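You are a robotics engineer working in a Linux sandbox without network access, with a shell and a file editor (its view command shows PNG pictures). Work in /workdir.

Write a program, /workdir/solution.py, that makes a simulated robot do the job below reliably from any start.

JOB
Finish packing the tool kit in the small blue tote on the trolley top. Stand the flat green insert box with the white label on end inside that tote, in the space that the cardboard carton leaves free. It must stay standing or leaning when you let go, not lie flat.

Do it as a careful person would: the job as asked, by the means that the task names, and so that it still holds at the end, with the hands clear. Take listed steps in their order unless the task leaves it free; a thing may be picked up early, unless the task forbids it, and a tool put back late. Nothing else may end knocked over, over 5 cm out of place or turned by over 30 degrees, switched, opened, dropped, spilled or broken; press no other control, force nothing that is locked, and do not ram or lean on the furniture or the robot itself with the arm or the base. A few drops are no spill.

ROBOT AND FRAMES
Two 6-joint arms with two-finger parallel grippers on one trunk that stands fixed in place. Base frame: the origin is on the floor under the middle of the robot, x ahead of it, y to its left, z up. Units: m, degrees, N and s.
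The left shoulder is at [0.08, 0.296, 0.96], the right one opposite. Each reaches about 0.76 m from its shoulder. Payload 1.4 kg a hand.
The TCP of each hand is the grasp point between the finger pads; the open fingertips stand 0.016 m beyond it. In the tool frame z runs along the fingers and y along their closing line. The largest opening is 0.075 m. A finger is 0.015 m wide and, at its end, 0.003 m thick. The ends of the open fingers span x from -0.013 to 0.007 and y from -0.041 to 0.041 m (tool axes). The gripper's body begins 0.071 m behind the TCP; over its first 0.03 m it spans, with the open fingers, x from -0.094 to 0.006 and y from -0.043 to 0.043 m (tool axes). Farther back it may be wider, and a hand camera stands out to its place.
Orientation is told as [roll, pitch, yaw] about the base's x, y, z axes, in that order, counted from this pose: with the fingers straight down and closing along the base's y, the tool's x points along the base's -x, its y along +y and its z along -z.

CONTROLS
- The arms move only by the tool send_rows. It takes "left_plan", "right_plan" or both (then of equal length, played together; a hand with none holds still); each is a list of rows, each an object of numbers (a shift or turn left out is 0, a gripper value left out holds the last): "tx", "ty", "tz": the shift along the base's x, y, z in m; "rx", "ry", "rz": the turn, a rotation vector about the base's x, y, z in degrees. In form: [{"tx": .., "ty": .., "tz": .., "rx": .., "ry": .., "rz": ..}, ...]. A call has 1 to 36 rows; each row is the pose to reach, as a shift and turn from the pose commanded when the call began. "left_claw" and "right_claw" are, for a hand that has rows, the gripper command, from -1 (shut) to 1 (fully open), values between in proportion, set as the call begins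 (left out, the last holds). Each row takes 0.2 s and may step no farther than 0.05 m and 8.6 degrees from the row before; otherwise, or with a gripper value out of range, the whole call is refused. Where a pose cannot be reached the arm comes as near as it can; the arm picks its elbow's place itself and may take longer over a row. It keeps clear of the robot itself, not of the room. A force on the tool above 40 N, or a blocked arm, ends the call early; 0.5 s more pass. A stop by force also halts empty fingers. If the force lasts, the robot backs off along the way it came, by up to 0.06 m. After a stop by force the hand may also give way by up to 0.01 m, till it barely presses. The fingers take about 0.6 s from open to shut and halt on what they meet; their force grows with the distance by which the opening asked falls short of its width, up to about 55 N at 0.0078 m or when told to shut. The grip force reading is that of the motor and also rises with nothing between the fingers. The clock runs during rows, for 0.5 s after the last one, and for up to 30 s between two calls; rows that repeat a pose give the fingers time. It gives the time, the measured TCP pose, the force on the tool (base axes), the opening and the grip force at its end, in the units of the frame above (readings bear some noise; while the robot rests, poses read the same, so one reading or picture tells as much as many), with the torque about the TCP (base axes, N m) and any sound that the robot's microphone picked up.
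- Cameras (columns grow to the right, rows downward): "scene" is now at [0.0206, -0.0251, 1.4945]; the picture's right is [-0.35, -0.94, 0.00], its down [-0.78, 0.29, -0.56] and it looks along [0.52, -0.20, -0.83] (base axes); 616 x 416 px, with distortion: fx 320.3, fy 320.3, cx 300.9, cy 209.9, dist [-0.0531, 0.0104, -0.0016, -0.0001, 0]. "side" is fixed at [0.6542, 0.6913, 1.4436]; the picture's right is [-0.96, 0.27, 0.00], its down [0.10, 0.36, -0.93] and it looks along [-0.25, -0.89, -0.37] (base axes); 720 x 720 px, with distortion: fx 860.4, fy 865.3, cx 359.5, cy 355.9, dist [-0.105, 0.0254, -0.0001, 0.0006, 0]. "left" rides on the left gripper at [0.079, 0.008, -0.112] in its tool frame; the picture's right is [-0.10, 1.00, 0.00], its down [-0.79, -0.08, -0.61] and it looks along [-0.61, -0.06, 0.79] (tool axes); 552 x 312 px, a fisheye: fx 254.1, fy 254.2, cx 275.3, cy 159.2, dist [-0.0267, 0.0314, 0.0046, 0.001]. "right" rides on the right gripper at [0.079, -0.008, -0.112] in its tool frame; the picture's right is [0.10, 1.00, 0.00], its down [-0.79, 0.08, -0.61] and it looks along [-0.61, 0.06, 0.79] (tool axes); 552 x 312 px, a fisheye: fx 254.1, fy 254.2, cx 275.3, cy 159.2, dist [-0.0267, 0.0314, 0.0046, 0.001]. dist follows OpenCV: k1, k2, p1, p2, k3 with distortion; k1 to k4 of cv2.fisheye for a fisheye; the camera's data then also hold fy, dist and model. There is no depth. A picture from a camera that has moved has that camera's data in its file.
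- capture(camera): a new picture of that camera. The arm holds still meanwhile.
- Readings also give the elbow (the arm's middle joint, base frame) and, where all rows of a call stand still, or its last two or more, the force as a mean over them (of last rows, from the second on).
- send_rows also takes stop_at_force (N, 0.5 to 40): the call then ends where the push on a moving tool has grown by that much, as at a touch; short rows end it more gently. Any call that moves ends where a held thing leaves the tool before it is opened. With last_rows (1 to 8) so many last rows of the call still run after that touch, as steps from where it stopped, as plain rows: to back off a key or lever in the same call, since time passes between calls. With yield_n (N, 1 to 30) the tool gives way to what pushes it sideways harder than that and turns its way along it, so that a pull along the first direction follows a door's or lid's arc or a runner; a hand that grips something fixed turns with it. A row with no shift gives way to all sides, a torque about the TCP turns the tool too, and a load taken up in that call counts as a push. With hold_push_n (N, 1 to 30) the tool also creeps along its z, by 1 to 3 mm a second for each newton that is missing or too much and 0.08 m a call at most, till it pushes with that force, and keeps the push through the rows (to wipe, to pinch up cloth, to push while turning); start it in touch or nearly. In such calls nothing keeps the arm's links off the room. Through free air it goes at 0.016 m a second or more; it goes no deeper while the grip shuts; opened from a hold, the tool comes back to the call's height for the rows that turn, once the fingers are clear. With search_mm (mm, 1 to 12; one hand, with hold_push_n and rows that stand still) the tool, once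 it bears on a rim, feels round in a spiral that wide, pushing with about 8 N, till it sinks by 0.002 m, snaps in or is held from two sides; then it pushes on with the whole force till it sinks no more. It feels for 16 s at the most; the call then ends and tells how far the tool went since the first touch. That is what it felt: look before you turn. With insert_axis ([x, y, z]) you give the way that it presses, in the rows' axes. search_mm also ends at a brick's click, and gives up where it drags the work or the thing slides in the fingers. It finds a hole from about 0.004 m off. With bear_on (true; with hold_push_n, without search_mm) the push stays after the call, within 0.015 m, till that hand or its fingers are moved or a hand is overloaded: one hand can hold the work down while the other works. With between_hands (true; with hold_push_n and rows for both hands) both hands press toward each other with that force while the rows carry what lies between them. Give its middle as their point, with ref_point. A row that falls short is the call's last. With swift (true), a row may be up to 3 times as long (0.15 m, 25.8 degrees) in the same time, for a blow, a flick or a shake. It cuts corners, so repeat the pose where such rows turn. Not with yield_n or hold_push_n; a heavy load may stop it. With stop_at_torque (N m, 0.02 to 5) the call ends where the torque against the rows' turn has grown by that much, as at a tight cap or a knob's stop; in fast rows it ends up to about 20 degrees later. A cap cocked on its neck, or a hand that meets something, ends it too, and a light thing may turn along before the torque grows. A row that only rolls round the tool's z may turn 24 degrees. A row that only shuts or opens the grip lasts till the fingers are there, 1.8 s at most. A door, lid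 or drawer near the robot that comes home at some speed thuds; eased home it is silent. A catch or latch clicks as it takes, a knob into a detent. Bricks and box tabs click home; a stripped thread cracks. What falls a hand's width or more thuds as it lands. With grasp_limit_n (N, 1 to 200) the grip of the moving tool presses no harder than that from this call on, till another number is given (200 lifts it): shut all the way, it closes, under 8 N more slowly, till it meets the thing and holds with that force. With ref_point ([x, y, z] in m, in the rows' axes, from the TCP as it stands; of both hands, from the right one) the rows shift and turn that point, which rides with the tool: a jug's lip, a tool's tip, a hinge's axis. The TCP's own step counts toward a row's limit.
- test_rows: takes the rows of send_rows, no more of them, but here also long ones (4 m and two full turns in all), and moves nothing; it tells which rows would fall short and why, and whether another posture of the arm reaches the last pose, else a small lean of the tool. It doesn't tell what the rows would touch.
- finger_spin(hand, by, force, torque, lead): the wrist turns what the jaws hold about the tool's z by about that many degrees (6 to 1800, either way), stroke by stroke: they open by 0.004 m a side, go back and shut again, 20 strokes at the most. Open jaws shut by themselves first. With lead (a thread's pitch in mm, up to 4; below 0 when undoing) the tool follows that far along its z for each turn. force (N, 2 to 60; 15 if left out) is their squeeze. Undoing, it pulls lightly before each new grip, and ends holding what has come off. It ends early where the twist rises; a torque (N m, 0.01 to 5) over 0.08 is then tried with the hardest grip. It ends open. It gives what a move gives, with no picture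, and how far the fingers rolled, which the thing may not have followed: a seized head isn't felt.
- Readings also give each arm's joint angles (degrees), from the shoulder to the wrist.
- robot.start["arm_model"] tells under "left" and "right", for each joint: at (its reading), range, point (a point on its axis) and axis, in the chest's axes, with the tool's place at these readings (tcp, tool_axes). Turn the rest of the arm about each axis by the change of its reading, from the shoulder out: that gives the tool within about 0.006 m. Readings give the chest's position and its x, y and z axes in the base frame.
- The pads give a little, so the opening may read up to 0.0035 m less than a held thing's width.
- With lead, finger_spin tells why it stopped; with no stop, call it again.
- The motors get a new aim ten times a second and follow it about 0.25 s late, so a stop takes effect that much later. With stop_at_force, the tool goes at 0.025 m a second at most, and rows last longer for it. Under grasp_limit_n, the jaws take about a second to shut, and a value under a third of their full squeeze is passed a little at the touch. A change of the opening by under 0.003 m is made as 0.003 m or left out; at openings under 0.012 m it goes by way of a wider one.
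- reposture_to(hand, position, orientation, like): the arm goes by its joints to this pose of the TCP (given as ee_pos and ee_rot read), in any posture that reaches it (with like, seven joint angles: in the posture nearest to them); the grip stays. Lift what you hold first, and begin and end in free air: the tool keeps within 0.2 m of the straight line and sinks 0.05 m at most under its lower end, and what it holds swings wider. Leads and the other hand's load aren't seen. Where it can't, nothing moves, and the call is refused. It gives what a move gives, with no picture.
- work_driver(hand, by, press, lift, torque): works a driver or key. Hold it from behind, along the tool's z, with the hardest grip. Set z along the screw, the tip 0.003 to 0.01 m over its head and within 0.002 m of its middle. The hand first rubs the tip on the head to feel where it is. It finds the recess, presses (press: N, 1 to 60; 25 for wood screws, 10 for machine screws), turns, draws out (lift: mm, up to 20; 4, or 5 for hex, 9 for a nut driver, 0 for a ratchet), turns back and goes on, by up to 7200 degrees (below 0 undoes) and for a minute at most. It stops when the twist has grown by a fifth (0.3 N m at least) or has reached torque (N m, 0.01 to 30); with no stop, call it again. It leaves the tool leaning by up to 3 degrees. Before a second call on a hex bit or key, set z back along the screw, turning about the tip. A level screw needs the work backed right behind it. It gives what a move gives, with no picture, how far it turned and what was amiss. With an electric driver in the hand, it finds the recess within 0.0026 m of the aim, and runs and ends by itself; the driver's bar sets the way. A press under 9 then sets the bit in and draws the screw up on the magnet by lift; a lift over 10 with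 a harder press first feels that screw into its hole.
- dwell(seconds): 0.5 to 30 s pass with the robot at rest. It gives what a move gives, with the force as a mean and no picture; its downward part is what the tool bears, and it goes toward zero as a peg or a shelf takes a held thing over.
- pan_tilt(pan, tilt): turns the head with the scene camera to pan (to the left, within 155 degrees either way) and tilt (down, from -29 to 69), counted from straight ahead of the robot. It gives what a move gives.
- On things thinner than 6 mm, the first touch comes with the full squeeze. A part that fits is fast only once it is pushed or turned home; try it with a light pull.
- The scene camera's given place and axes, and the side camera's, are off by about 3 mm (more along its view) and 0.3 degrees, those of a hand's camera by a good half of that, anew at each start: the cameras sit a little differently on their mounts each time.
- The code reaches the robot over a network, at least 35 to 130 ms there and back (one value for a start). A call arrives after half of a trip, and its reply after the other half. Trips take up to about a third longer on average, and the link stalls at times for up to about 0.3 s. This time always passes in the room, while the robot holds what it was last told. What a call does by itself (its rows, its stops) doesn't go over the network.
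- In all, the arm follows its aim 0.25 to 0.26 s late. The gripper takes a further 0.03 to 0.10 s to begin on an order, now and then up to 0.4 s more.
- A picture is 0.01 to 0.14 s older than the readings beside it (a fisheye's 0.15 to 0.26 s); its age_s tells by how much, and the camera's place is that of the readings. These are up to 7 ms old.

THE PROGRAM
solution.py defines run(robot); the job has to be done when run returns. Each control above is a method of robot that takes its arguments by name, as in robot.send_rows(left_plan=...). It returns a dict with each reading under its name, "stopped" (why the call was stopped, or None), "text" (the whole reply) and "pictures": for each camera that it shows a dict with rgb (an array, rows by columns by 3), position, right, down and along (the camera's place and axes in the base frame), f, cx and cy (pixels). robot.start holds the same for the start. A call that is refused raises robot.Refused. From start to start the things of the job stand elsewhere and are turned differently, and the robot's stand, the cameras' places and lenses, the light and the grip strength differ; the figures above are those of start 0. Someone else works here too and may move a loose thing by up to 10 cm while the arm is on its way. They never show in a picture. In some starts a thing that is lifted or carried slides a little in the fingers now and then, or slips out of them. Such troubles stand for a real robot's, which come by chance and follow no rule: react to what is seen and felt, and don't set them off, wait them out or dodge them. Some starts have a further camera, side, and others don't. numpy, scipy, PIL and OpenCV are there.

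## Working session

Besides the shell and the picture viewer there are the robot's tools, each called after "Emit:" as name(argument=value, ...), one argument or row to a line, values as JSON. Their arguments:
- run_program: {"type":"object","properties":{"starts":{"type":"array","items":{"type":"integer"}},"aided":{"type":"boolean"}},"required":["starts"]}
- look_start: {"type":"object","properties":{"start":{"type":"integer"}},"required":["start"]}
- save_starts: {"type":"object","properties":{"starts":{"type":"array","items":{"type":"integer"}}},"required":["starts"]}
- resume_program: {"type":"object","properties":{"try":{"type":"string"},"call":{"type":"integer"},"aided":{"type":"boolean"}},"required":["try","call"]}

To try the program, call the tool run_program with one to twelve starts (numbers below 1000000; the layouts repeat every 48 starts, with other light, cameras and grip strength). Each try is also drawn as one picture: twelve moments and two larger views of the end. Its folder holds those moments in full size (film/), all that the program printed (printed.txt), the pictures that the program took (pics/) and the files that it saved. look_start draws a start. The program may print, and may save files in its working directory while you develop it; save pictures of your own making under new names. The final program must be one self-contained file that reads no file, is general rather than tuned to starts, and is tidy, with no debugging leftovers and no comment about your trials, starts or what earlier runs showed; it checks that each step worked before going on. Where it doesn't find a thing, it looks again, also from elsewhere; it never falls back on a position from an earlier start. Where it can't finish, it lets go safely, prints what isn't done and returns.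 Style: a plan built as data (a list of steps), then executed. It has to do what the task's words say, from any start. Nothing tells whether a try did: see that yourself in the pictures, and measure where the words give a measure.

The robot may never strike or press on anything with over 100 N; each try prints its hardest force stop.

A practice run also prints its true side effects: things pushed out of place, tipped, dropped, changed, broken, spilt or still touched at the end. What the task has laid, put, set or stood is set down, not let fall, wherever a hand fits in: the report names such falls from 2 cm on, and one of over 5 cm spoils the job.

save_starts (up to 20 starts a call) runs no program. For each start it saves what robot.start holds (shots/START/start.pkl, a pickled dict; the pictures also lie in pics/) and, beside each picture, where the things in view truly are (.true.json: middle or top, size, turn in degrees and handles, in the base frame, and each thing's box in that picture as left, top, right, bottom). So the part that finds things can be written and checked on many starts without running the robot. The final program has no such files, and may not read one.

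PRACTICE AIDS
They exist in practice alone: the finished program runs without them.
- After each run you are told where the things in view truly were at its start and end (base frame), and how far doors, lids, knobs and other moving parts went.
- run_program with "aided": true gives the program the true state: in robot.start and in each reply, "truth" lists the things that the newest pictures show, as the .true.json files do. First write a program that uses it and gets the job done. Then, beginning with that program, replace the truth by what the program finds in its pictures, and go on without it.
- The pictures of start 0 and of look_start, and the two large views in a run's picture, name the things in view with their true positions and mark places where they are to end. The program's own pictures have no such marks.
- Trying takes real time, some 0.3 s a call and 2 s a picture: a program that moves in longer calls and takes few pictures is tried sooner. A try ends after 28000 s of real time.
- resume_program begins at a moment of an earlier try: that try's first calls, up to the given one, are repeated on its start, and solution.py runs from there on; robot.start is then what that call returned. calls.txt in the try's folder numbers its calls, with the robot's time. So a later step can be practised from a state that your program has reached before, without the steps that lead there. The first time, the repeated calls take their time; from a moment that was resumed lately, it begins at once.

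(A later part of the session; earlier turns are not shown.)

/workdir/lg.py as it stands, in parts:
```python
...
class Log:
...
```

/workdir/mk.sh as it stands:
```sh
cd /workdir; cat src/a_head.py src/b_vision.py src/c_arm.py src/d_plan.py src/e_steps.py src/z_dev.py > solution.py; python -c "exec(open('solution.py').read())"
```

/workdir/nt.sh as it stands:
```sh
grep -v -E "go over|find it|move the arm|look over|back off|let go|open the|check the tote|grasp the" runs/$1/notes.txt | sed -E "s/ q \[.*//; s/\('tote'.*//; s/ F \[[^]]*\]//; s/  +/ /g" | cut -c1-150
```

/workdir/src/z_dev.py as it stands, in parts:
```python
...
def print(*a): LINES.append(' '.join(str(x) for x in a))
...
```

Emit:
run_program(
  starts=[20,21,22,23,24,25,26,27,28,29,30,31],
)

```text
start 20: the program ran to its end; ended at 74 s after 49 calls; force stops 0; side effects: none; picture: runs/023_start20/film.png
truly, at the start (base frame, m): carbide insert box middle [0.521, -0.278, 0.906], turned -119.0 degrees; small parts tote middle [0.55, -0.031, 0.95], turned -90.0 degrees; circlips carton middle [0.55, -0.086, 0.925], turned -90.0 degrees; hand tap middle [0.429, -0.148, 0.526], turned 60.0 degrees; flange nut middle [0.43, 0.135, 0.528], turned -90.0 degrees; ring gauge middle [0.45, 0.335, 0.528], turned -90.0 degrees; steel bush middle [0.5, -0.255, 0.54], turned -90.0 degrees; hand tap middle [0.498, 0.203, 0.524], turned 40.0 degrees
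truly, at the end (base frame, m): carbide insert box middle [0.596, 0.016, 0.953], turned 1.0 degrees; small parts tote middle [0.55, -0.031, 0.95], turned -90.0 degrees; flange nut middle [0.43, 0.135, 0.528], turned -90.0 degrees; ring gauge middle [0.45, 0.335, 0.528], turned -90.0 degrees; hand tap middle [0.498, 0.203, 0.524], turned 40.0 degrees; circlips carton middle [0.55, -0.086, 0.925], turned -90.0 degrees
Trouble: could not tip it upright over the tote: stopped in row 4 (right hand): the held thing left the tool; the commanded pose is now the measured one
The job is done: the insert box stands on end in the tote.

start 21: the program ran to its end; ended at 73 s after 47 calls; force stops 0; side effects: none; picture: runs/023_start21/film.png
truly, at the start (base frame, m): carbide insert box middle [0.58, -0.293, 0.906], turned -115.0 degrees; small parts tote middle [0.6, -0.031, 0.95], turned -90.0 degrees; circlips carton middle [0.6, -0.086, 0.925], turned -90.0 degrees; ring gauge middle [0.5, 0.335, 0.528], turned -90.0 degrees; steel bush middle [0.55, -0.255, 0.54], turned -90.0 degrees; hand tap middle [0.479, -0.148, 0.526], turned 60.0 degrees; flange nut middle [0.48, 0.135, 0.528], turned -90.0 degrees
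truly, at the end (base frame, m): carbide insert box middle [0.645, 0.01, 0.953], turned 0.0 degrees; small parts tote middle [0.6, -0.031, 0.95], turned -90.0 degrees; ring gauge middle [0.5, 0.335, 0.528], turned -90.0 degrees; flange nut middle [0.48, 0.135, 0.528], turned -90.0 degrees
The job is done: the insert box stands on end in the tote.

start 22: the program ran to its end; ended at 156 s after 115 calls; force stops 0; side effects: none; picture: runs/023_start22/film.png
truly, at the start (base frame, m): carbide insert box middle [0.665, -0.29, 0.906], turned -8.0 degrees; small parts tote middle [0.55, -0.081, 0.95], turned -90.0 degrees; circlips carton middle [0.55, -0.136, 0.925], turned -90.0 degrees; hand tap middle [0.429, -0.198, 0.526], turned 60.0 degrees; ring gauge middle [0.45, 0.285, 0.528], turned -90.0 degrees; steel bush middle [0.5, -0.305, 0.54], turned -90.0 degrees; flange nut middle [0.43, 0.085, 0.528], turned -90.0 degrees; hand tap middle [0.498, 0.153, 0.524], turned 40.0 degrees
truly, at the end (base frame, m): carbide insert box middle [0.594, -0.038, 0.953], turned -179.0 degrees; small parts tote middle [0.55, -0.081, 0.95], turned -90.0 degrees; ring gauge middle [0.45, 0.285, 0.528], turned -90.0 degrees; flange nut middle [0.43, 0.085, 0.528], turned -90.0 degrees; hand tap middle [0.498, 0.153, 0.524], turned 40.0 degrees; circlips carton middle [0.55, -0.136, 0.925], turned -90.0 degrees
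Trouble: could not carry the box to a free place: the box is not in the fingers
Trouble: could not lift it: stopped in row 2 (right hand): the held thing left the tool; the commanded pose is now the measured one
The job is done: the insert box stands on end in the tote.

start 23: the program ran to its end; ended at 29 s after 12 calls; force stops 1, the hardest at 40 N; side effects: none; picture: runs/023_start23/film.png
truly, at the start (base frame, m): carbide insert box middle [0.693, -0.316, 0.906], turned 60.0 degrees; small parts tote middle [0.6, -0.031, 0.95], turned -90.0 degrees; circlips carton middle [0.6, -0.086, 0.925], turned -90.0 degrees; ring gauge middle [0.5, 0.335, 0.528], turned -90.0 degrees; steel bush middle [0.55, -0.255, 0.54], turned -90.0 degrees; hand tap middle [0.479, -0.148, 0.526], turned 60.0 degrees; flange nut middle [0.48, 0.135, 0.528], turned -90.0 degrees
truly, at the end (base frame, m): carbide insert box middle [0.687, -0.312, 0.906], turned 54.0 degrees; small parts tote middle [0.6, -0.031, 0.95], turned -90.0 degrees; ring gauge middle [0.5, 0.335, 0.528], turned -90.0 degrees; flange nut middle [0.48, 0.135, 0.528], turned -90.0 degrees
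Trouble: could not close in on it: stopped in row 1 (right hand): the arm was blocked (hand on something outside); the commanded pose is now the measured one
Trouble: could not move the arm out of the view: stopped in row 31 (right hand): the arm was blocked; the commanded pose is now the measured one
Trouble: could not move the arm out of the view: the arm does not get to its place
Not done: the insert box is not seen standing in the tote.

start 24: the program ran to its end; ended at 123 s after 76 calls; force stops 0; side effects: none; picture: runs/023_start24/film.png
truly, at the start (base frame, m): carbide insert box middle [0.447, -0.185, 0.906], turned 4.0 degrees; small parts tote middle [0.55, -0.031, 0.95], turned -90.0 degrees; circlips carton middle [0.55, -0.086, 0.925], turned -90.0 degrees; hand tap middle [0.429, -0.148, 0.526], turned 60.0 degrees; ring gauge middle [0.45, 0.335, 0.528], turned -90.0 degrees; flange nut middle [0.43, 0.135, 0.528], turned -90.0 degrees; steel bush middle [0.5, -0.255, 0.54], turned -90.0 degrees; hand tap middle [0.498, 0.203, 0.524], turned 40.0 degrees
truly, at the end (base frame, m): carbide insert box middle [0.595, 0.02, 0.953], turned 180.0 degrees; small parts tote middle [0.55, -0.031, 0.95], turned -90.0 degrees; ring gauge middle [0.45, 0.335, 0.528], turned -90.0 degrees; flange nut middle [0.43, 0.135, 0.528], turned -90.0 degrees; hand tap middle [0.498, 0.203, 0.524], turned 40.0 degrees; circlips carton middle [0.55, -0.086, 0.925], turned -90.0 degrees
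Trouble: could not find it with the hand's camera: the box is not where it was
Trouble: could not tip it upright over the tote: stopped in row 6 (right hand): the held thing left the tool; the commanded pose is now the measured one
The job is done: the insert box stands on end in the tote.

start 25: the program ran to its end; ended at 94 s after 68 calls; force stops 0; side effects: none; picture: runs/023_start25/film.png
truly, at the start (base frame, m): carbide insert box middle [0.537, -0.293, 0.906], turned 58.0 degrees; small parts tote middle [0.6, -0.031, 0.95], turned -90.0 degrees; circlips carton middle [0.6, -0.086, 0.925], turned -90.0 degrees; ring gauge middle [0.5, 0.335, 0.528], turned -90.0 degrees; steel bush middle [0.55, -0.255, 0.54], turned -90.0 degrees; hand tap middle [0.479, -0.148, 0.526], turned 60.0 degrees; flange nut middle [0.48, 0.135, 0.528], turned -90.0 degrees; hand tap middle [0.548, 0.203, 0.524], turned 40.0 degrees
truly, at the end (base frame, m): carbide insert box middle [0.645, 0.004, 0.953], turned -180.0 degrees; small parts tote middle [0.6, -0.031, 0.95], turned -90.0 degrees; ring gauge middle [0.5, 0.335, 0.528], turned -90.0 degrees; flange nut middle [0.48, 0.135, 0.528], turned -90.0 degrees; hand tap middle [0.548, 0.203, 0.524], turned 40.0 degrees
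Trouble: could not close in on it: the box is not where it was
The job is done: the insert box stands on end in the tote.

start 26: the program ran to its end; ended at 74 s after 50 calls; force stops 0; side effects: none; picture: runs/023_start26/film.png
truly, at the start (base frame, m): carbide insert box middle [0.604, -0.273, 0.906], turned -2.0 degrees; small parts tote middle [0.5, -0.031, 0.95], turned -90.0 degrees; circlips carton middle [0.5, -0.086, 0.925], turned -90.0 degrees; twist drill middle [0.806, -0.185, 0.94], turned -104.0 degrees; gauge case middle [0.8, -0.15, 0.917], turned -90.0 degrees; drawing middle [0.712, 0.31, 0.9], its own corners [[0.542, 0.247, 0.9], [0.829, 0.171, 0.901], [0.882, 0.374, 0.9], [0.595, 0.45, 0.899]], 100% lying open
truly, at the end (base frame, m): carbide insert box middle [0.547, 0.012, 0.953], turned 180.0 degrees; small parts tote middle [0.5, -0.031, 0.95], turned -90.0 degrees; circlips carton middle [0.5, -0.086, 0.925], turned -90.0 degrees; drawing middle [0.712, 0.31, 0.9], its own corners [[0.542, 0.247, 0.9], [0.829, 0.171, 0.901], [0.882, 0.374, 0.9], [0.595, 0.45, 0.899]], 100% lying open
The job is done: the insert box stands on end in the tote.

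start 27: the program ran to its end; ended at 71 s after 51 calls; force stops 0; side effects: none; picture: runs/023_start27/film.png
truly, at the start (base frame, m): carbide insert box middle [0.563, -0.262, 0.906], turned 29.0 degrees; small parts tote middle [0.55, -0.031, 0.95], turned -90.0 degrees; circlips carton middle [0.55, -0.086, 0.925], turned -90.0 degrees; ring gauge middle [0.45, 0.335, 0.528], turned -90.0 degrees; hand tap middle [0.429, -0.148, 0.526], turned 60.0 degrees; steel bush middle [0.5, -0.255, 0.54], turned -90.0 degrees; flange nut middle [0.43, 0.135, 0.528], turned -90.0 degrees; hand tap middle [0.498, 0.203, 0.524], turned 40.0 degrees
truly, at the end (base frame, m): carbide insert box middle [0.596, 0.027, 0.953], turned -177.0 degrees; small parts tote middle [0.55, -0.031, 0.95], turned -90.0 degrees; ring gauge middle [0.45, 0.335, 0.528], turned -90.0 degrees; flange nut middle [0.43, 0.135, 0.528], turned -90.0 degrees; hand tap middle [0.498, 0.203, 0.524], turned 40.0 degrees; circlips carton middle [0.55, -0.086, 0.925], turned -90.0 degrees
The job is done: the insert box stands on end in the tote.

start 28: the program ran to its end; ended at 83 s after 60 calls; force stops 0; side effects: none; picture: runs/023_start28/film.png
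truly, at the start (base frame, m): carbide insert box middle [0.606, -0.332, 0.906], turned 156.0 degrees; small parts tote middle [0.55, -0.081, 0.95], turned -90.0 degrees; circlips carton middle [0.55, -0.136, 0.925], turned -90.0 degrees; hand tap middle [0.429, -0.198, 0.526], turned 60.0 degrees; ring gauge middle [0.45, 0.285, 0.528], turned -90.0 degrees; steel bush middle [0.5, -0.305, 0.54], turned -90.0 degrees; flange nut middle [0.43, 0.085, 0.528], turned -90.0 degrees; hand tap middle [0.498, 0.153, 0.524], turned 40.0 degrees
truly, at the end (base frame, m): carbide insert box middle [0.596, -0.037, 0.953], turned 0.0 degrees; small parts tote middle [0.55, -0.081, 0.95], turned -90.0 degrees; ring gauge middle [0.45, 0.285, 0.528], turned -90.0 degrees; flange nut middle [0.43, 0.085, 0.528], turned -90.0 degrees; circlips carton middle [0.55, -0.136, 0.925], turned -90.0 degrees; hand tap middle [0.498, 0.153, 0.524], turned 40.0 degrees
The job is done: the insert box stands on end in the tote.

start 29: the program ran to its end; ended at 138 s after 87 calls; force stops 0; side effects: none; picture: runs/023_start29/film.png
truly, at the start (base frame, m): carbide insert box middle [0.505, -0.339, 0.906], turned 171.0 degrees; small parts tote middle [0.55, -0.031, 0.95], turned -90.0 degrees; circlips carton middle [0.55, -0.086, 0.925], turned -90.0 degrees; hand tap middle [0.429, -0.148, 0.526], turned 60.0 degrees; flange nut middle [0.43, 0.135, 0.528], turned -90.0 degrees; steel bush middle [0.5, -0.255, 0.54], turned -90.0 degrees; ring gauge middle [0.45, 0.335, 0.528], turned -90.0 degrees; hand tap middle [0.498, 0.203, 0.524], turned 40.0 degrees
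truly, at the end (base frame, m): carbide insert box middle [0.596, 0.014, 0.953], turned 0.0 degrees; small parts tote middle [0.55, -0.031, 0.95], turned -90.0 degrees; flange nut middle [0.43, 0.135, 0.528], turned -90.0 degrees; ring gauge middle [0.45, 0.335, 0.528], turned -90.0 degrees; circlips carton middle [0.55, -0.086, 0.925], turned -90.0 degrees; hand tap middle [0.498, 0.203, 0.524], turned 40.0 degrees
Trouble: could not tip it upright over the tote: stopped in row 4 (right hand): the held thing left the tool; the commanded pose is now the measured one
Trouble: could not tip it upright over the tote: stopped in row 7 (right hand): the held thing left the tool; the commanded pose is now the measured one
The job is done: the insert box stands on end in the tote.

start 30: the program ran to its end; ended at 85 s after 61 calls; force stops 0; side effects: none; picture: runs/023_start30/film.png
truly, at the start (base frame, m): carbide insert box middle [0.56, -0.245, 0.906], turned 180.0 degrees; small parts tote middle [0.5, -0.031, 0.95], turned -90.0 degrees; circlips carton middle [0.5, -0.086, 0.925], turned -90.0 degrees; twist drill middle [0.806, -0.185, 0.94], turned -104.0 degrees; gauge case middle [0.8, -0.15, 0.917], turned -90.0 degrees
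truly, at the end (base frame, m): carbide insert box middle [0.544, 0.013, 0.952], turned 0.0 degrees; small parts tote middle [0.5, -0.031, 0.95], turned -90.0 degrees; circlips carton middle [0.5, -0.086, 0.925], turned -90.0 degrees
The job is done: the insert box stands on end in the tote.

start 31: the program ran to its end; ended at 73 s after 50 calls; force stops 0; side effects: none; picture: runs/023_start31/film.png
truly, at the start (base frame, m): carbide insert box middle [0.605, -0.304, 0.906], turned 150.0 degrees; small parts tote middle [0.55, -0.031, 0.95], turned -90.0 degrees; circlips carton middle [0.55, -0.086, 0.925], turned -90.0 degrees; hand tap middle [0.429, -0.148, 0.526], turned 60.0 degrees; flange nut middle [0.43, 0.135, 0.528], turned -90.0 degrees; ring gauge middle [0.45, 0.335, 0.528], turned -90.0 degrees; steel bush middle [0.5, -0.255, 0.54], turned -90.0 degrees; hand tap middle [0.498, 0.203, 0.524], turned 40.0 degrees
truly, at the end (base frame, m): carbide insert box middle [0.596, 0.014, 0.953], turned 2.0 degrees; small parts tote middle [0.55, -0.031, 0.95], turned -90.0 degrees; flange nut middle [0.43, 0.135, 0.528], turned -90.0 degrees; ring gauge middle [0.45, 0.335, 0.528], turned -90.0 degrees; hand tap middle [0.498, 0.203, 0.524], turned 40.0 degrees; circlips carton middle [0.55, -0.086, 0.925], turned -90.0 degrees
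The job is done: the insert box stands on end in the tote.
```

View /workdir/runs/023_start23/film.png

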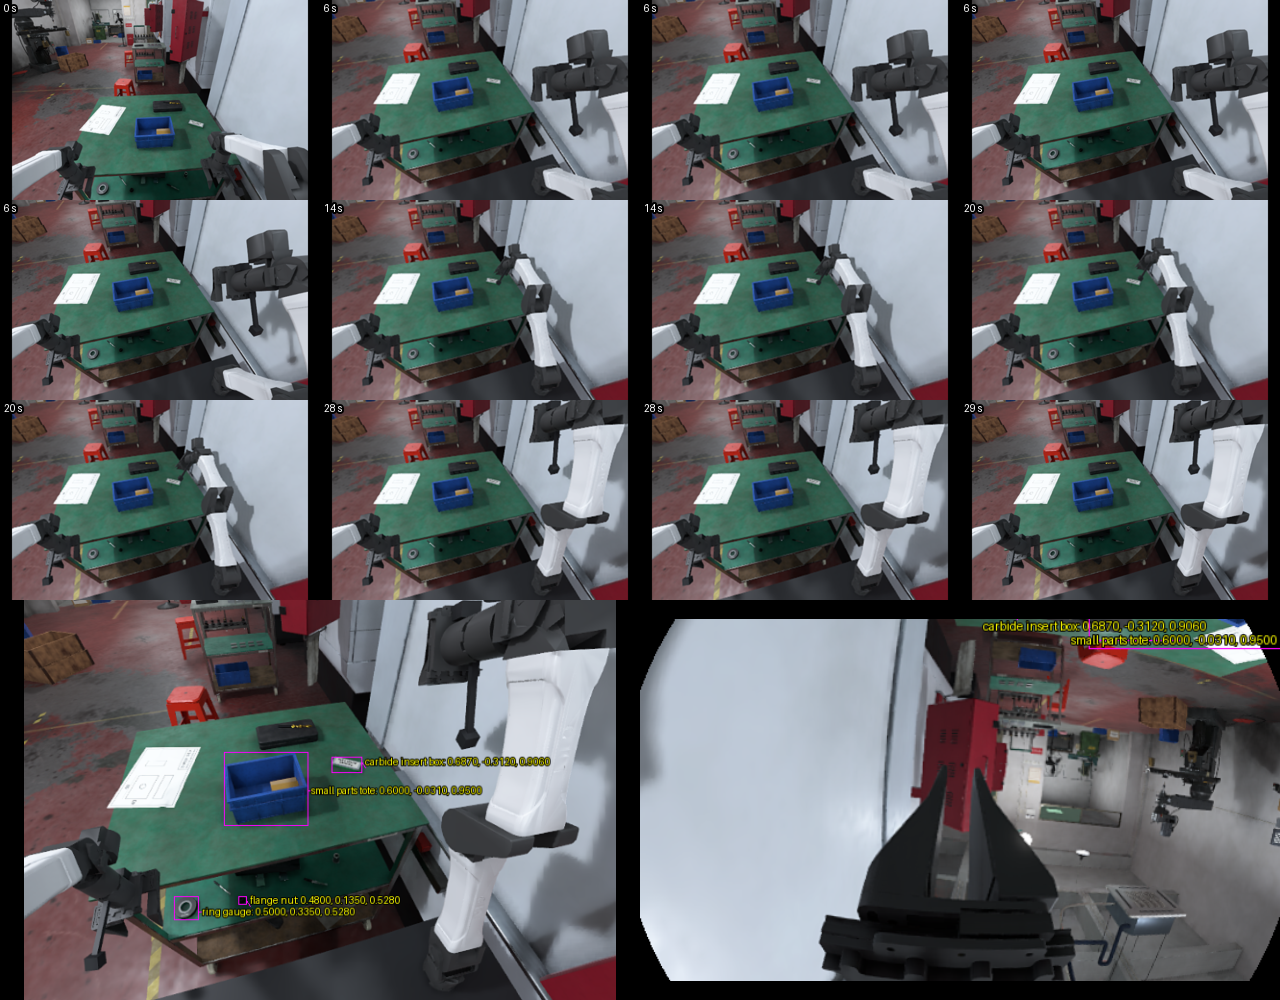

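```bash
cd /workdir && cp solution.py final_v1.py; ls runs/023_start23 runs/023_start23/pics runs/023_start23/film; cat runs/023_start23/calls.txt
```

```text
runs/023_start23:
calls.txt
film
film.png
pics
printed.txt
solution.py

runs/023_start23/film:
00_0s.png
01_6s.png
02_6s.png
03_6s.png
04_6s.png
05_14s.png
06_14s.png
07_20s.png
08_20s.png
09_28s.png
10_28s.png
11_29s.png

runs/023_start23/pics:
000_left.json
000_left.png
000_right.json
000_right.png
000_scene.json
000_scene.png
000_side.json
000_side.png
005_scene.json
005_scene.png
008_right.json
008_right.png
1 1.4 s send_rows
2 4.5 s send_rows
3 5.7 s pan_tilt
4 5.8 s capture
5 13.6 s send_rows
6 13.7 s capture
7 15.1 s send_rows
8 16.9 s send_rows
9 18.3 s send_rows
10 20.4 s send_rows
11 27.7 s send_rows
12 28.5 s send_rows
```

```bash
cd /workdir && sh mk.sh && echo built
```

```text
built
```

Emit:
run_program(
  starts=[23],
  aided=true,
)

```text
start 23: the program ran to its end; ended at 122 s after 80 calls; force stops 3, the hardest at 40 N; side effects: none; picture: runs/024_start23/film.png
truly, at the start (base frame, m): carbide insert box middle [0.693, -0.316, 0.906], turned 60.0 degrees; small parts tote middle [0.6, -0.031, 0.95], turned -90.0 degrees; circlips carton middle [0.6, -0.086, 0.925], turned -90.0 degrees; ring gauge middle [0.5, 0.335, 0.528], turned -90.0 degrees; steel bush middle [0.55, -0.255, 0.54], turned -90.0 degrees; hand tap middle [0.479, -0.148, 0.526], turned 60.0 degrees; flange nut middle [0.48, 0.135, 0.528], turned -90.0 degrees
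truly, at the end (base frame, m): carbide insert box middle [0.645, 0.017, 0.953], turned -178.0 degrees; small parts tote middle [0.6, -0.031, 0.95], turned -90.0 degrees; ring gauge middle [0.5, 0.335, 0.528], turned -90.0 degrees; flange nut middle [0.48, 0.135, 0.528], turned -90.0 degrees
hook STOP STOP !close_in_on_it:_ STOP hook carry stand The job is done
```

```bash
cd /workdir && head -36 runs/024_start23/notes.txt | sed -E "s/\('tote'.*//; s/  +/ /g" | cut -c1-220; python - <<'E'
from lg import *
L=Log('024_start23')
for n,(nm,kw,o) in enumerate(L.L[:22],1):
    if nm=='send_rows':
        r=kw['right_plan'][-1]
        print(n,len(kw['right_plan']),np.round([r[k] for k in ('tx','ty','tz','rx','ry','rz')],3),o['right_ee_pos'],o['right_ee_rot'],'q',o['right_joint angles'],'F',o['right_ft_force'],(o['stopped'] or '')[:70],[l[:130] for l in o['text'].splitlines() if 'short' in l])
E
```

```text
2 move the arm out of the view: t 4.5 [0.2765, -0.3219, 1.1837] [-0.1, -48.0, -5.7] F [2.0, 2.5, -0.1] w 0.0749 0.1 q [ -5.8 -28. 84.9 75.2 90. -0.1]
 [4 scene] ('box', [0.693, -0.316, 0.906], 60.0, 0, [0.9, 0.913]) 
 4 MOVE hook True [ 0.696 -0.3168] 60.845 [-0.0205 -0.0337 0.0154] [ 0.52 -0.5878 -0.6197] [ 0.6253 -0.2461]
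4 find the box and a move for it: t 4.5 [0.2765, -0.3219, 1.1837] [-0.1, -48.0, -5.7] F [2.0, 2.5, -0.1] w 0.0749 0.1 q [ -5.8 -28. 84.9 75.2 90. -0.1]
5 go over the box: t 13.8 [0.7038, -0.339, 0.9724] [46.2, -27.6, -54.8] F [-10.1, 1.5, -1.5] w 0.0136 0.0 q [-10.2 56.2 39.5 34.1 73.3 40.5]
 6 sight 0.906 [ 0.0047 -0.008 0.015 2.8407 1.2438 1.0995]
6 find it with the hand's camera: t 13.8 [0.7038, -0.339, 0.9724] [46.2, -27.6, -54.8] F [-10.1, 1.5, -1.5] w 0.0136 0.0 q [-10.2 56.2 39.5 34.1 73.3 40.5]
 STOP 9 stopped in row 2 (right hand): the force on the tool passed its limit at 40 N (the readings are from after the stop); the commanded pose is now the measured one
 STOP 12 stopped in row 2 (right hand): the force on the tool passed its limit at 40 N (the readings are from after the stop); the commanded pose is now the measured one
Trouble: could not close in on it: stopped in row 2 (right hand): the force on the tool passed its limit at 40 N (the readings are from after the stop); the commanded pose is now the measured one
 [13 scene] ('box', [0.687, -0.313, 0.906], 54.0, 0, [0.9, 0.913]) 
 14 False False
 STOP 15 stopped in row 3 (right hand): the force on the tool passed its limit at 40 N (the readings are from after the stop); the commanded pose is now the measured one
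15 back off: t 21.5 [0.6999, -0.3508, 0.9434] [42.3, -23.2, -53.0] F [-1.4, -0.7, -0.9] w 0.0136 0.1 q [-11.6 65. 26.2 44.6 71.8 39.8]
16 move the arm out of the view: t 28.4 [0.2806, -0.3207, 1.1972] [0.8, -49.6, -5.3] F [-0.6, 0.4, -6.0] w 0.0136 0.1 q [ -6.5 -26.6 81.4 75.7 88.2 -0.8]
 [18 scene] ('box', [0.684, -0.309, 0.906], 51.0, 0, [0.9, 0.913]) 
 18 MOVE hook True [ 0.6861 -0.31 ] 49.842 [ 0.0053 -0.0335 0.0154] [ 0.52 -0.5878 -0.6197] [ 0.6214 -0.2832]
18 find the box and a move for it: t 28.4 [0.2806, -0.3207, 1.1972] [0.8, -49.6, -5.3] F [-0.6, 0.4, -6.0] w 0.0136 0.1 q [ -6.5 -26.6 81.4 75.7 88.2 -0.8]
19 go over the box: t 35.2 [0.7055, -0.3165, 0.9706] [45.6, -27.1, -64.9] F [-11.2, 1.9, -2.8] w 0.0136 0.1 q [-5.8 51.1 49.2 28.4 84.6 50.1]
 20 sight 1.0 [ 0.0029 -0.003 0.0147 0.6537 -3.2194 2.579 ]
20 find it with the hand's camera: t 35.2 [0.7055, -0.3165, 0.9706] [45.6, -27.1, -64.9] F [-11.2, 1.9, -2.8] w 0.0136 0.1 q [-5.8 51.1 49.2 28.4 84.6 50.1]
 24 miss 0.993 [0.0092 0.0055 0.0174] [-0.001 -0.0072 0.0144 0.2695 -3.1953 2.4852]
24 close in on it: t 38.1 [0.7143, -0.3231, 0.9553] [49.7, -27.4, -64.4] F [-9.2, 1.7, -1.7] w 0.0136 0.0 q [-7.3 51.8 54. 19.8 80.5 49.1]
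 26 pressed [ 0.7144 -0.3337 0.9393] [0.4, 0.4, 2.2]
27 drag the box nearer: t 42.5 [0.6566, -0.3103, 0.9356] [50.9, -28.4, -64.6] F [7.1, -1.6, 1.8] w 0.0136 0.1 q [-6.7 36.9 85.6 1.8 80.9 49. ]
28 back off: t 43.8 [0.6414, -0.2952, 0.9624] [47.9, -27.1, -63.0] F [-6.5, 0.2, -2.8] w 0.0136 0.1 q [-5. 32.8 83.8 10.5 82.3 49.7]
29 move the arm out of the view: t 48.2 [0.2814, -0.3194, 1.1953] [1.2, -49.2, -6.1] F [0.4, 2.1, 0.2] w 0.0136 0.0 q [ -5.8 -26.5 81.5 75.7 89.1 0.3]
 [31 scene] ('box', [0.634, -0.284, 0.906], 42.0, 0, [0.9, 0.913]) 
 31 MOVE carry True [ 0.6364 -0.2849] 41.799 [-0.0101 0.0018 0.0113] [ 0.633 -0.1116 -0.766 ] [ 0.47 -0.245]
31 find the box and a move for it: t 48.2 [0.2814, -0.3194, 1.1953] [1.2, -49.2, -6.1] F [0.4, 2.1, 0.2] w 0.0136 0.0 q [ -5.8 -26.5 81.5 75.7 89.1 0.3]
32 go over the box: t 54.3 [0.6104, -0.3023, 0.9688] [-0.9, -39.5, 31.5] F [-10.0, 1.3, -3.0] w 0.0623 0.0 q [ -4.4 42.1 54.8 48.9 68.9 -29. ]
 33 sight 1.0 [ 0.0074 0.0047 0.0136 0.6945 -4.0649 1.4897]
33 find it with the hand's camera: t 54.3 [0.6104, -0.3023, 0.9688] [-0.9, -39.5, 31.5] F [-10.0, 1.3, -3.0] w 0.0623 0.0 q [ -4.4 42.1 54.8 48.9 68.9 -29. ]
 35 miss 0.934 [-0.0032 -0.0024 0.0268] [ 0.005 0.0052 0.0119 0.6187 -4.2286 1.5797]
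35 close in on it: t 55.7 [0.6294, -0.2898, 0.9556] [-2.3, -43.9, 35.1] F [-6.0, -0.9, 0.3] w 0.0623 0.1 q [ -3.7 43.1 58.1 40.6 66.3 -29.5]
 37 miss 0.929 [ 0.0005 -0.0002 0.0003] [ 0.0054 0.0061 0.0122 0.2718 -4.9773 1.5154]
1 4 [-0.02   0.     0.115  0.     0.     0.   ] [0.289, -0.2995, 0.9968] [0.5, 0.1, -0.1] q [-0.2, 0.3, 0.0, 100.5, 79.3, 89.5, -0.1] F [-0.2, 0.4, -2.8]  []
2 12 [ -0.012  -0.023   0.187  -3.031 -48.028  -5.758] [0.2765, -0.3219, 1.1837] [-0.1, -48.0, -5.7] q [-5.8, -28.0, 0.0, 84.9, 75.2, 90.0, -0.1] F [2.0, 2.5, -0.1]  []
5 31 [  0.429  -0.016  -0.215  41.707  -1.002 -18.163] [0.7038, -0.339, 0.9724] [46.2, -27.6, -54.8] q [-10.2, 56.2, 0.0, 39.5, 34.1, 73.3, 40.5] F [-10.1, 1.5, -1.5]  []
7 2 [ 0.012 -0.014 -0.017  0.604  0.6    0.542] [0.7207, -0.3511, 0.9662] [47.3, -27.9, -55.2] q [-11.2, 67.4, 0.0, 19.9, 41.8, 72.0, 40.2] F [-7.4, 0.7, 0.2]  []
8 1 [-0.004 -0.002 -0.011  0.286  1.569  0.436] [0.7218, -0.354, 0.9747] [49.3, -28.5, -55.4] q [-11.8, 65.5, 0.0, 23.1, 38.9, 70.5, 40.0] F [-0.3, -0.2, 2.5]  []
9 2 [0.    0.    0.025 0.    0.    0.   ] [0.712, -0.3501, 0.9437] [46.5, -24.0, -53.5] q [-12.0, 65.9, 0.0, 26.7, 39.6, 69.0, 40.4] F [12.1, -3.3, -2.4] stopped in row 2 (right hand): the force on the tool passed its limit  ['right hand out of reach, approached as far as the arm can: row 1 (row 1: the arm is stretched; short by 0.005 m and 0.0 degrees)']
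10 1 [ 0.004 -0.003  0.    -2.471 -1.296 -0.882] [0.7183, -0.3563, 0.9652] [48.2, -29.0, -55.6] q [-11.7, 61.6, 0.0, 32.2, 34.1, 71.8, 39.6] F [13.7, -3.5, 2.1]  []
11 2 [0.    0.    0.016 0.    0.    0.   ] [0.7208, -0.3567, 1.0025] [50.6, -31.2, -56.7] q [-11.7, 62.7, 0.0, 23.3, 38.8, 71.7, 39.6] F [-9.7, 3.1, -1.6]  []
12 2 [-0.005  0.004  0.     1.394  5.8    0.303] [0.7112, -0.3542, 0.9557] [45.2, -26.1, -54.1] q [-11.7, 65.2, 0.0, 25.0, 41.6, 71.7, 39.6] F [5.6, -1.9, -2.3] stopped in row 2 (right hand): the force on the tool passed its limit  ['right hand out of reach, approached as far as the arm can: row 2 (row 2: the arm is stretched; short by 0.005 m and 5.0 degrees)']
15 4 [-0.01   0.014  0.047  0.     0.     0.   ] [0.6999, -0.3508, 0.9434] [42.3, -23.2, -53.0] q [-11.6, 65.0, 0.0, 26.2, 44.6, 71.8, 39.8] F [-1.4, -0.7, -0.9] stopped in row 3 (right hand): the force on the tool passed its limit  ['right hand out of reach, approached as far as the arm can: row 3 (row 3: the arm is stretched; short by 0.007 m and 0.0 degrees)']
16 31 [ -0.423   0.028   0.24  -41.691  -3.515  20.094] [0.2806, -0.3207, 1.1972] [0.8, -49.6, -5.3] q [-6.5, -26.6, 0.0, 81.4, 75.7, 88.2, -0.8] F [-0.6, 0.4, -6.0]  []
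19 20 [  0.427   0.008  -0.228  41.746  -2.988 -29.096] [0.7055, -0.3165, 0.9706] [45.6, -27.1, -64.9] q [-5.8, 51.1, 0.0, 49.2, 28.4, 84.6, 50.1] F [-11.2, 1.9, -2.8]  []
21 2 [ 0.009 -0.006 -0.012  1.136 -3.424  2.502] [0.7161, -0.3192, 0.9664] [50.2, -27.6, -64.5] q [-6.9, 51.8, 0.0, 51.9, 21.4, 80.7, 49.3] F [0.3, -0.6, 2.6]  []
22 1 [-0.001 -0.004 -0.008 -0.168  0.48  -0.011] [0.7143, -0.3232, 0.9536] [49.6, -27.3, -64.3] q [-7.3, 51.9, 0.0, 54.1, 19.7, 80.5, 49.1] F [3.5, -0.2, 1.5]  []
```

```bash
cd /workdir && wc -l src/*.py && cat src/a_head.py && cat src/c_arm.py
```

```text
   94 src/a_head.py
  334 src/b_vision.py
  240 src/c_arm.py
  216 src/d_plan.py
  378 src/e_steps.py
   37 src/z_dev.py
   43 src/z_exp.py
   22 src/z_tmp.py
 1364 total
"""Stand the insert box on end in the tote, leaning on a wall beside the carton.

The right hand takes the lying box across its width near one end, tips it
upright, sets its foot on the tote's floor and lets it lean on the wall. A box
that lies where this grip is out of reach is first dragged nearer or set down
again at a better place. Each round looks, chooses a move and runs its plan, a
list of steps (see the end of the file), until the box is seen to stand.

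Poses are 4 x 4 matrices in the base frame. Units are metres and degrees.
"""
from collections import namedtuple
from itertools import product

import cv2
import numpy as np
from numpy.linalg import inv, norm
from scipy.spatial.transform import Rotation

# The work place. The box's frame has x along it and z out of its label.
TOP = 0.900
BOX = np.array([0.096, 0.040, 0.013])
LID = np.array([0.094, 0.038, 0.0055])
TOTE = np.array([0.200, 0.140, 0.100])
RIM = np.array([0.208, 0.148, 0.008])
TOTE_INSIDE = np.array([0.194, 0.134])
TOTE_FLOOR = TOP + 0.005
CARTON_HEIGHT = 0.040


# ---------------------------------------------------------------- geometry

def turn(axis, angle):
    """Poses that turn about one axis; angle may be an array."""
    a = np.radians(angle)
    i, j = {"x": (1, 2), "y": (2, 0), "z": (0, 1)}[axis]
    pose = np.tile(np.eye(4), np.shape(a) + (1, 1))
    pose[..., i, i] = pose[..., j, j] = np.cos(a)
    pose[..., j, i] = np.sin(a)
    pose[..., i, j] = -np.sin(a)
    return pose


def shift(x=0.0, y=0.0, z=0.0):
    """Poses that only shift; the arguments may be arrays."""
    offset = np.stack(np.broadcast_arrays(x, y, z), axis=-1)
    pose = np.tile(np.eye(4), offset.shape[:-1] + (1, 1))
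    pose[..., :3, 3] = offset
    return pose


def place(pose, points):
    """Points given in a frame (or in many), told in its parent frame."""
    return points @ np.swapaxes(pose[..., :3, :3], -1, -2) + pose[..., None, :3, 3]


def nudged(pose, change):
    """The pose shifted by change[:3] and turned on the spot by change[3:]."""
    new = pose.copy()
    new[:3, :3] = Rotation.from_rotvec(change[3:], degrees=True).as_matrix() @ pose[:3, :3]
    new[:3, 3] += change[:3]
    return new


def difference(pose, origin):
    """The change that nudges origin onto pose."""
    spin = Rotation.from_matrix(pose[:3, :3] @ origin[:3, :3].T).as_rotvec(degrees=True)
    return np.r_[pose[:3, 3] - origin[:3, 3], spin]


def small(change, distance, angle):
    return norm(change[:3]) < distance and norm(change[3:]) < angle


def between(start, goal, count):
    """Poses on the straight way from start to goal, both included."""
    change = difference(goal, start)
    return np.array([nudged(start, change * share) for share in np.linspace(0, 1, count)])


def grid(*ranges):
    """All combinations of the ranges, as one array for each of them."""
    return np.array(list(product(*ranges)), float).T


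def cuboid(size, centre=(0, 0, 0)):
    """The four lower and the four upper corners."""
    ring = [(-1, -1), (1, -1), (1, 1), (-1, 1)]
    return np.array([(x, y, z) for z in (-1, 1) for x, y in ring]) * np.divide(size, 2) + centre


def lowest_corner(box):
    return place(box, cuboid(BOX))[:, 2].min()


# ------------------------------------------------------ the arm and its room

# The right arm: its shoulder, its links, the wrist in the tool's frame and the joints' ranges.
BASE = np.array([0.06, -0.30, 0.96])
SHOULDER_OUT = 0.02
LINKS = np.array([0.264, 0.2523, 0.074])
ELBOW_BEND = 13.76
LEAST_ELBOW = 32
WRIST = np.array([-0.044, 0.0, -0.1663])
JOINT_RANGE = np.array([[-148, -88, 2, -88, 2, -118], [173, 118, 175, 88, 178, 118]])
TIP = 0.016
FULL_OPENING = 0.075

# The joints are soft. Friction alone keeps the command less than FREE_PUSH below the tool.
FREE_PUSH, LIGHT_PUSH = 0.012, 0.005

BOX_POINTS = grid(np.linspace(-0.5, 0.5, 9), (-0.5, 0.5), (-0.5, 0.5)).T * BOX


def arm_chain(joints):
    """Tool poses, places of the elbow and the two wrist joints, and the wrist's frames."""
    swing, shoulder, elbow, pitch, side, roll = np.moveaxis(joints, -1, 0)
    slopes = np.radians(np.stack([shoulder, shoulder + elbow - ELBOW_BEND, shoulder + elbow + pitch], -1))
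    out, up = np.cumsum(LINKS * np.sin(slopes), -1), np.cumsum(LINKS * np.cos(slopes), -1)
    knots = BASE + place(turn("z", swing), np.stack([SHOULDER_OUT + out, 0 * out, up], -1))
    wrist = turn("z", swing) @ turn("y", shoulder + elbow + pitch)
    wrist[..., :3, 3] = knots[..., 2, :]
    return wrist @ turn("x", side - 90) @ turn("z", roll) @ shift(*-WRIST), knots, wrist


def solve_arm(poses):
    """Joint angles for tool poses, and the ease of each: below 0 it is out of reach."""
    x, y, z = np.moveaxis(place(poses, WRIST[None])[..., 0, :] - BASE, -1, 0)
    swing = np.degrees(np.arctan2(y, x))
    m = turn("z", -swing) @ poses
    pitch = np.arctan2(m[..., 0, 2], m[..., 2, 2]) % (2 * np.pi)
    side = np.arcsin(np.clip(-m[..., 1, 2], -1, 1))
    roll = np.arctan2(m[..., 1, 0], m[..., 1, 1])
    upper, fore, stub = LINKS
    out, up = np.hypot(x, y) - SHOULDER_OUT - stub * np.sin(pitch), z - stub * np.cos(pitch)
    span = np.hypot(out, up)
    bend = np.arccos(np.clip((span ** 2 - upper ** 2 - fore ** 2) / (2 * upper * fore), -1, 1))
    shoulder = np.degrees(np.arctan2(out, up) - np.arctan2(fore * np.sin(bend), upper + fore * np.cos(bend)))
    elbow = np.degrees(bend) + ELBOW_BEND
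    joints = np.stack([swing, shoulder, elbow, np.degrees(pitch) - shoulder - elbow,
                       np.degrees(side) + 90, np.degrees(roll)], -1)
    to_stops = np.minimum(joints - JOINT_RANGE[0], JOINT_RANGE[1] - joints).min(-1)
    return joints, np.minimum(upper + fore - span, 0.002 * to_stops)


def hand_balls(opening):
    """Balls (x, y, z, radius; tool frame) that cover the hand, the four at its tips first."""
    half = opening / 2
    wide = max(0.045, half + 0.026)
    tip = [(-0.009, 0.002, TIP), (0.007, 0.002, TIP),
           (0.007, 0.005, 0.006), (-0.016, 0.004, 0.007), (-0.022, 0.005, 0)]
    balls = [[(x, s * (half + y), z, 0) for x, y, z in tip for s in (-1, 1)]]
    for s in (-1, 1):
        balls += [np.linspace((0.007, s * (half + 0.009), -0.008, 0), (0.007, s * wide, -0.06, 0), 5),
                  np.linspace((-0.031, s * (half + 0.007), -0.011, 0),
                              (-0.05, s * (half + 0.012), -0.033, 0), 3),
                  np.linspace((-0.07, s * (half + 0.015), -0.044, 0), (-0.095, s * wide, -0.055, 0), 3)]
        balls += [np.linspace((0.008, s * wide, z, 0), (-0.097, s * wide, z, 0), 8) for z in (-0.058, -0.08)]
    balls += [np.linspace((x, -0.03, -0.072, 0.01), (x, 0.03, -0.072, 0.01), 4) for x in (-0.002, -0.088)]
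    balls += [np.linspace((-0.044, 0, -0.1, 0.033), (-0.044, 0, -0.17, 0.033), 4),
              np.linspace((-0.01, -0.004, -0.112, 0.008), (0.07, -0.008, -0.122, 0.008), 8),
              [(0.084, -0.008, -0.122, 0.021), (-0.088, 0, -0.105, 0.02)]]
    return np.concatenate(balls)


def outside(points, half):
    """Signed distance of points from a rectangle or cuboid round the origin."""
    beyond = np.abs(points) - half
    return norm(np.maximum(beyond, 0), axis=-1) + np.minimum(beyond.max(-1), 0)


class Room(namedtuple("Room", "top tote carton clutter tried", defaults=[()])):
    """The top's outline, the tote's pose, the carton's stretch in it and the other things on the top.

    tried lists the tool poses that were reached for since the last grasp.
    """

    def on_top(self, point):
        """How far inside the edge of the top a point lies."""
        return cv2.pointPolygonTest(self.top, (float(point[0]), float(point[1])), True)

    def in_tote(self, point):
        return outside(place(inv(self.tote), point[None])[0, :2], TOTE[:2] / 2) < 0

    def distance(self, points):
        """Distance of points from the tote, the carton, the top's right side and the other things."""
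        local = place(inv(self.tote), points)
        wall = np.maximum(outside(local[..., :2], RIM[:2] / 2), -outside(local[..., :2], TOTE_INSIDE / 2))
        above = local[..., 2] - TOTE[2]
        gaps = [np.where((wall > 0) & (above > 0), np.hypot(wall, above), np.maximum(wall, above)),
                outside(local - (np.mean(self.carton), 0, 0),
                        (np.ptp(self.carton) / 2, 0.035, TOTE_FLOOR - TOP + CARTON_HEIGHT)),
                points[..., 1] - self.top[:, 1].min() + 0.025]
        gaps += [outside(place(inv(pose), points), half) for pose, half in self.clutter]
        return np.min(gaps, axis=0)

    def box_gap(self, poses):
        """For poses of the box, its distance from the other things."""
        return self.distance(place(poses, BOX_POINTS)).min(-1)

    def clearance(self, joints, opening, grip=None):
        """The least gap round the arm and the box in its grip; fingertips may touch the top."""
        tool, knots, wrist = arm_chain(joints)
        balls = hand_balls(opening)
        if grip is not None:
            balls = np.r_[balls, np.c_[place(inv(grip), BOX_POINTS), np.zeros(len(BOX_POINTS))]]
        share = np.linspace(0, 1, 5)[:, None]
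        forearm = knots[..., 1:2, :] * (1 - share) + knots[..., :1, :] * share
        motor = place(wrist, np.array([(-0.045, 0, 0), (-0.07, 0, 0)]))
        points = np.concatenate([place(tool, balls[:, :3]), forearm, motor], -2)
        radii = np.r_[balls[:, 3], 0.05, 0.035, 0.035, 0.04, 0.06, 0.04, 0.04]
        height = points[..., 2] - TOP
        height[..., np.flatnonzero(norm(balls[:, :3], axis=1) < 0.075)] += 0.03
        return (np.minimum(self.distance(points), height) - radii).min(-1)

    def leeway(self, poses, opening):
        """For tool poses, the lesser of the clearance and the (scaled) ease of reach."""
        joints, ease = solve_arm(poses)
        ease, within = np.array(0.7 * ease), ease > 0
        ease[within] = np.minimum(ease[within], self.clearance(joints[within], opening))
        return ease


def claw(opening):
    return 2 * opening / FULL_OPENING - 1


class Trouble(Exception):
    """A step did not work."""


class Hand:
    """The right arm, moved by rows, with its newest reading and how far its command lies below the tool."""

    def __init__(self, robot):
        self.robot = robot
        self.reading = robot.start
        self.push = 0.0

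    @property
    def pose(self):
        roll, pitch, yaw = self.reading["right_ee_rot"]
        attitude = turn("z", yaw) @ turn("y", pitch) @ turn("x", roll) @ turn("y", 180)
        return shift(*self.reading["right_ee_pos"]) @ attitude

    @property
    def joints(self):
        return np.delete(self.reading["right_joint angles"], 2)

    @property
    def opening(self):
        return self.reading["right_gripper_width"]

    def follow(self, poses, **options):
        """Run through the poses; tells whether that went without a stop."""
        origin = self.pose
        for first in range(0, len(poses), 36):
            part = poses[first:first + 36]
            rows = [dict(zip(("tx", "ty", "tz", "rx", "ry", "rz"), difference(pose, origin).tolist()))
                    for pose in part]
            self.reading = self.robot.send_rows(right_plan=rows, **options)
            if self.reading["stopped"]:
                self.push = 0.0
                return False
            origin = part[-1]
        self.push += (self.pose - origin)[2, 3]
        return True

    def glide(self, goal, stride=0.015, **options):
        """Go to a pose along a straight line."""
        change = difference(goal, self.pose)
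        count = int(max(norm(change[:3]) / stride, norm(change[3:]) / 5)) + 1
        return self.follow(between(self.pose, goal, count + 1)[1:], **options)

    def ease_off(self):
        """Lighten the push on whatever the tool has come down on; tells whether it bears on something."""
        bears = self.push > FREE_PUSH
        if bears:
            self.glide(shift(z=self.push - LIGHT_PUSH) @ self.pose)
        return bears

    def settle(self, goal, tolerance=0.0015, stride=0.015):
        """Go to a pose and make up for the joints' sag and friction, but go no lower than a touch."""
        aim = goal
        for _ in range(5):
            if not self.glide(aim, stride):
                raise Trouble(self.reading["stopped"])
            if self.ease_off():
                aim = shift(z=(self.pose - aim)[2, 3]) @ aim
            if small(difference(aim, self.pose), tolerance, 1.5):
                break
        if norm((goal - self.pose)[:3, 3]) > tolerance + 0.006:
            raise Trouble("the hand does not get to its place")

    def travel(self, room, joints, grip=None, **options):
        """Go to a set of joint angles, clear of what stands in the room; a stretched arm first draws in."""
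        start = self.joints + max(0, LEAST_ELBOW - self.joints[2]) * np.array([0, -0.5, 1, -0.5, 0, 0])
        poses = route(room, start, joints, self.opening, grip)
        if not self.follow(poses, **options):
            raise Trouble(self.reading["stopped"])
        self.push = 0.0
        if norm((poses[-1] - self.pose)[:3, 3]) > 0.04:
            raise Trouble("the arm does not get to its place")

    def jaws(self, opening, **options):
        self.follow([self.pose] * 4, right_claw=claw(opening), **options)

    def look(self, camera):
        return self.robot.capture(camera=camera)["pictures"][camera]


def route(room, start, goal, opening, grip=None):
    """Tool poses from one set of joint angles to another, arching over or round what is in the way."""
    t = np.linspace(0, 1, 121)[:, None]
    blend, arch = t * t * (3 - 2 * t), np.sin(np.pi * t)
    best = -np.inf, None
    for swing, lift in sorted(product((0, -8, -16), (0, 8, 16, 24, 34)), key=lambda way: way[1] - 2 * way[0]):
        joints = start + (goal - start) * blend + arch * (swing, -lift, 0, 0, 0, 0)
        gaps = room.clearance(joints, opening, grip) if room else np.ones(len(t))
        wanted = np.minimum(0.035, np.minimum(gaps[0] + 0.1 * t[:, 0], gaps[-1] + 0.1 * (1 - t[:, 0])))
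        if (gaps - wanted).min() > best[0]:
            best = (gaps - wanted).min(), joints, gaps.min() - min(0.003, gaps[0], gaps[-1])
        if best[0] > -0.004:
            break
    if best[2] < -0.003:
        raise Trouble("no free way for the arm")
    poses = arm_chain(best[1])[0]
    moves = np.array([difference(b, a) for a, b in zip(poses, poses[1:])])
    stride = 0.032 if grip is None else 0.02
    effort = np.maximum(norm(moves[:, :3], axis=1) / stride, norm(moves[:, 3:], axis=1) / 6.5)
    effort = np.r_[0, np.cumsum(effort + 0.03)]
    marks = np.linspace(0, effort[-1], int(effort[-1]) + 2)[1:]
    return arm_chain(np.stack([np.interp(marks, effort, angles) for angles in best[1].T], -1))[0]
```

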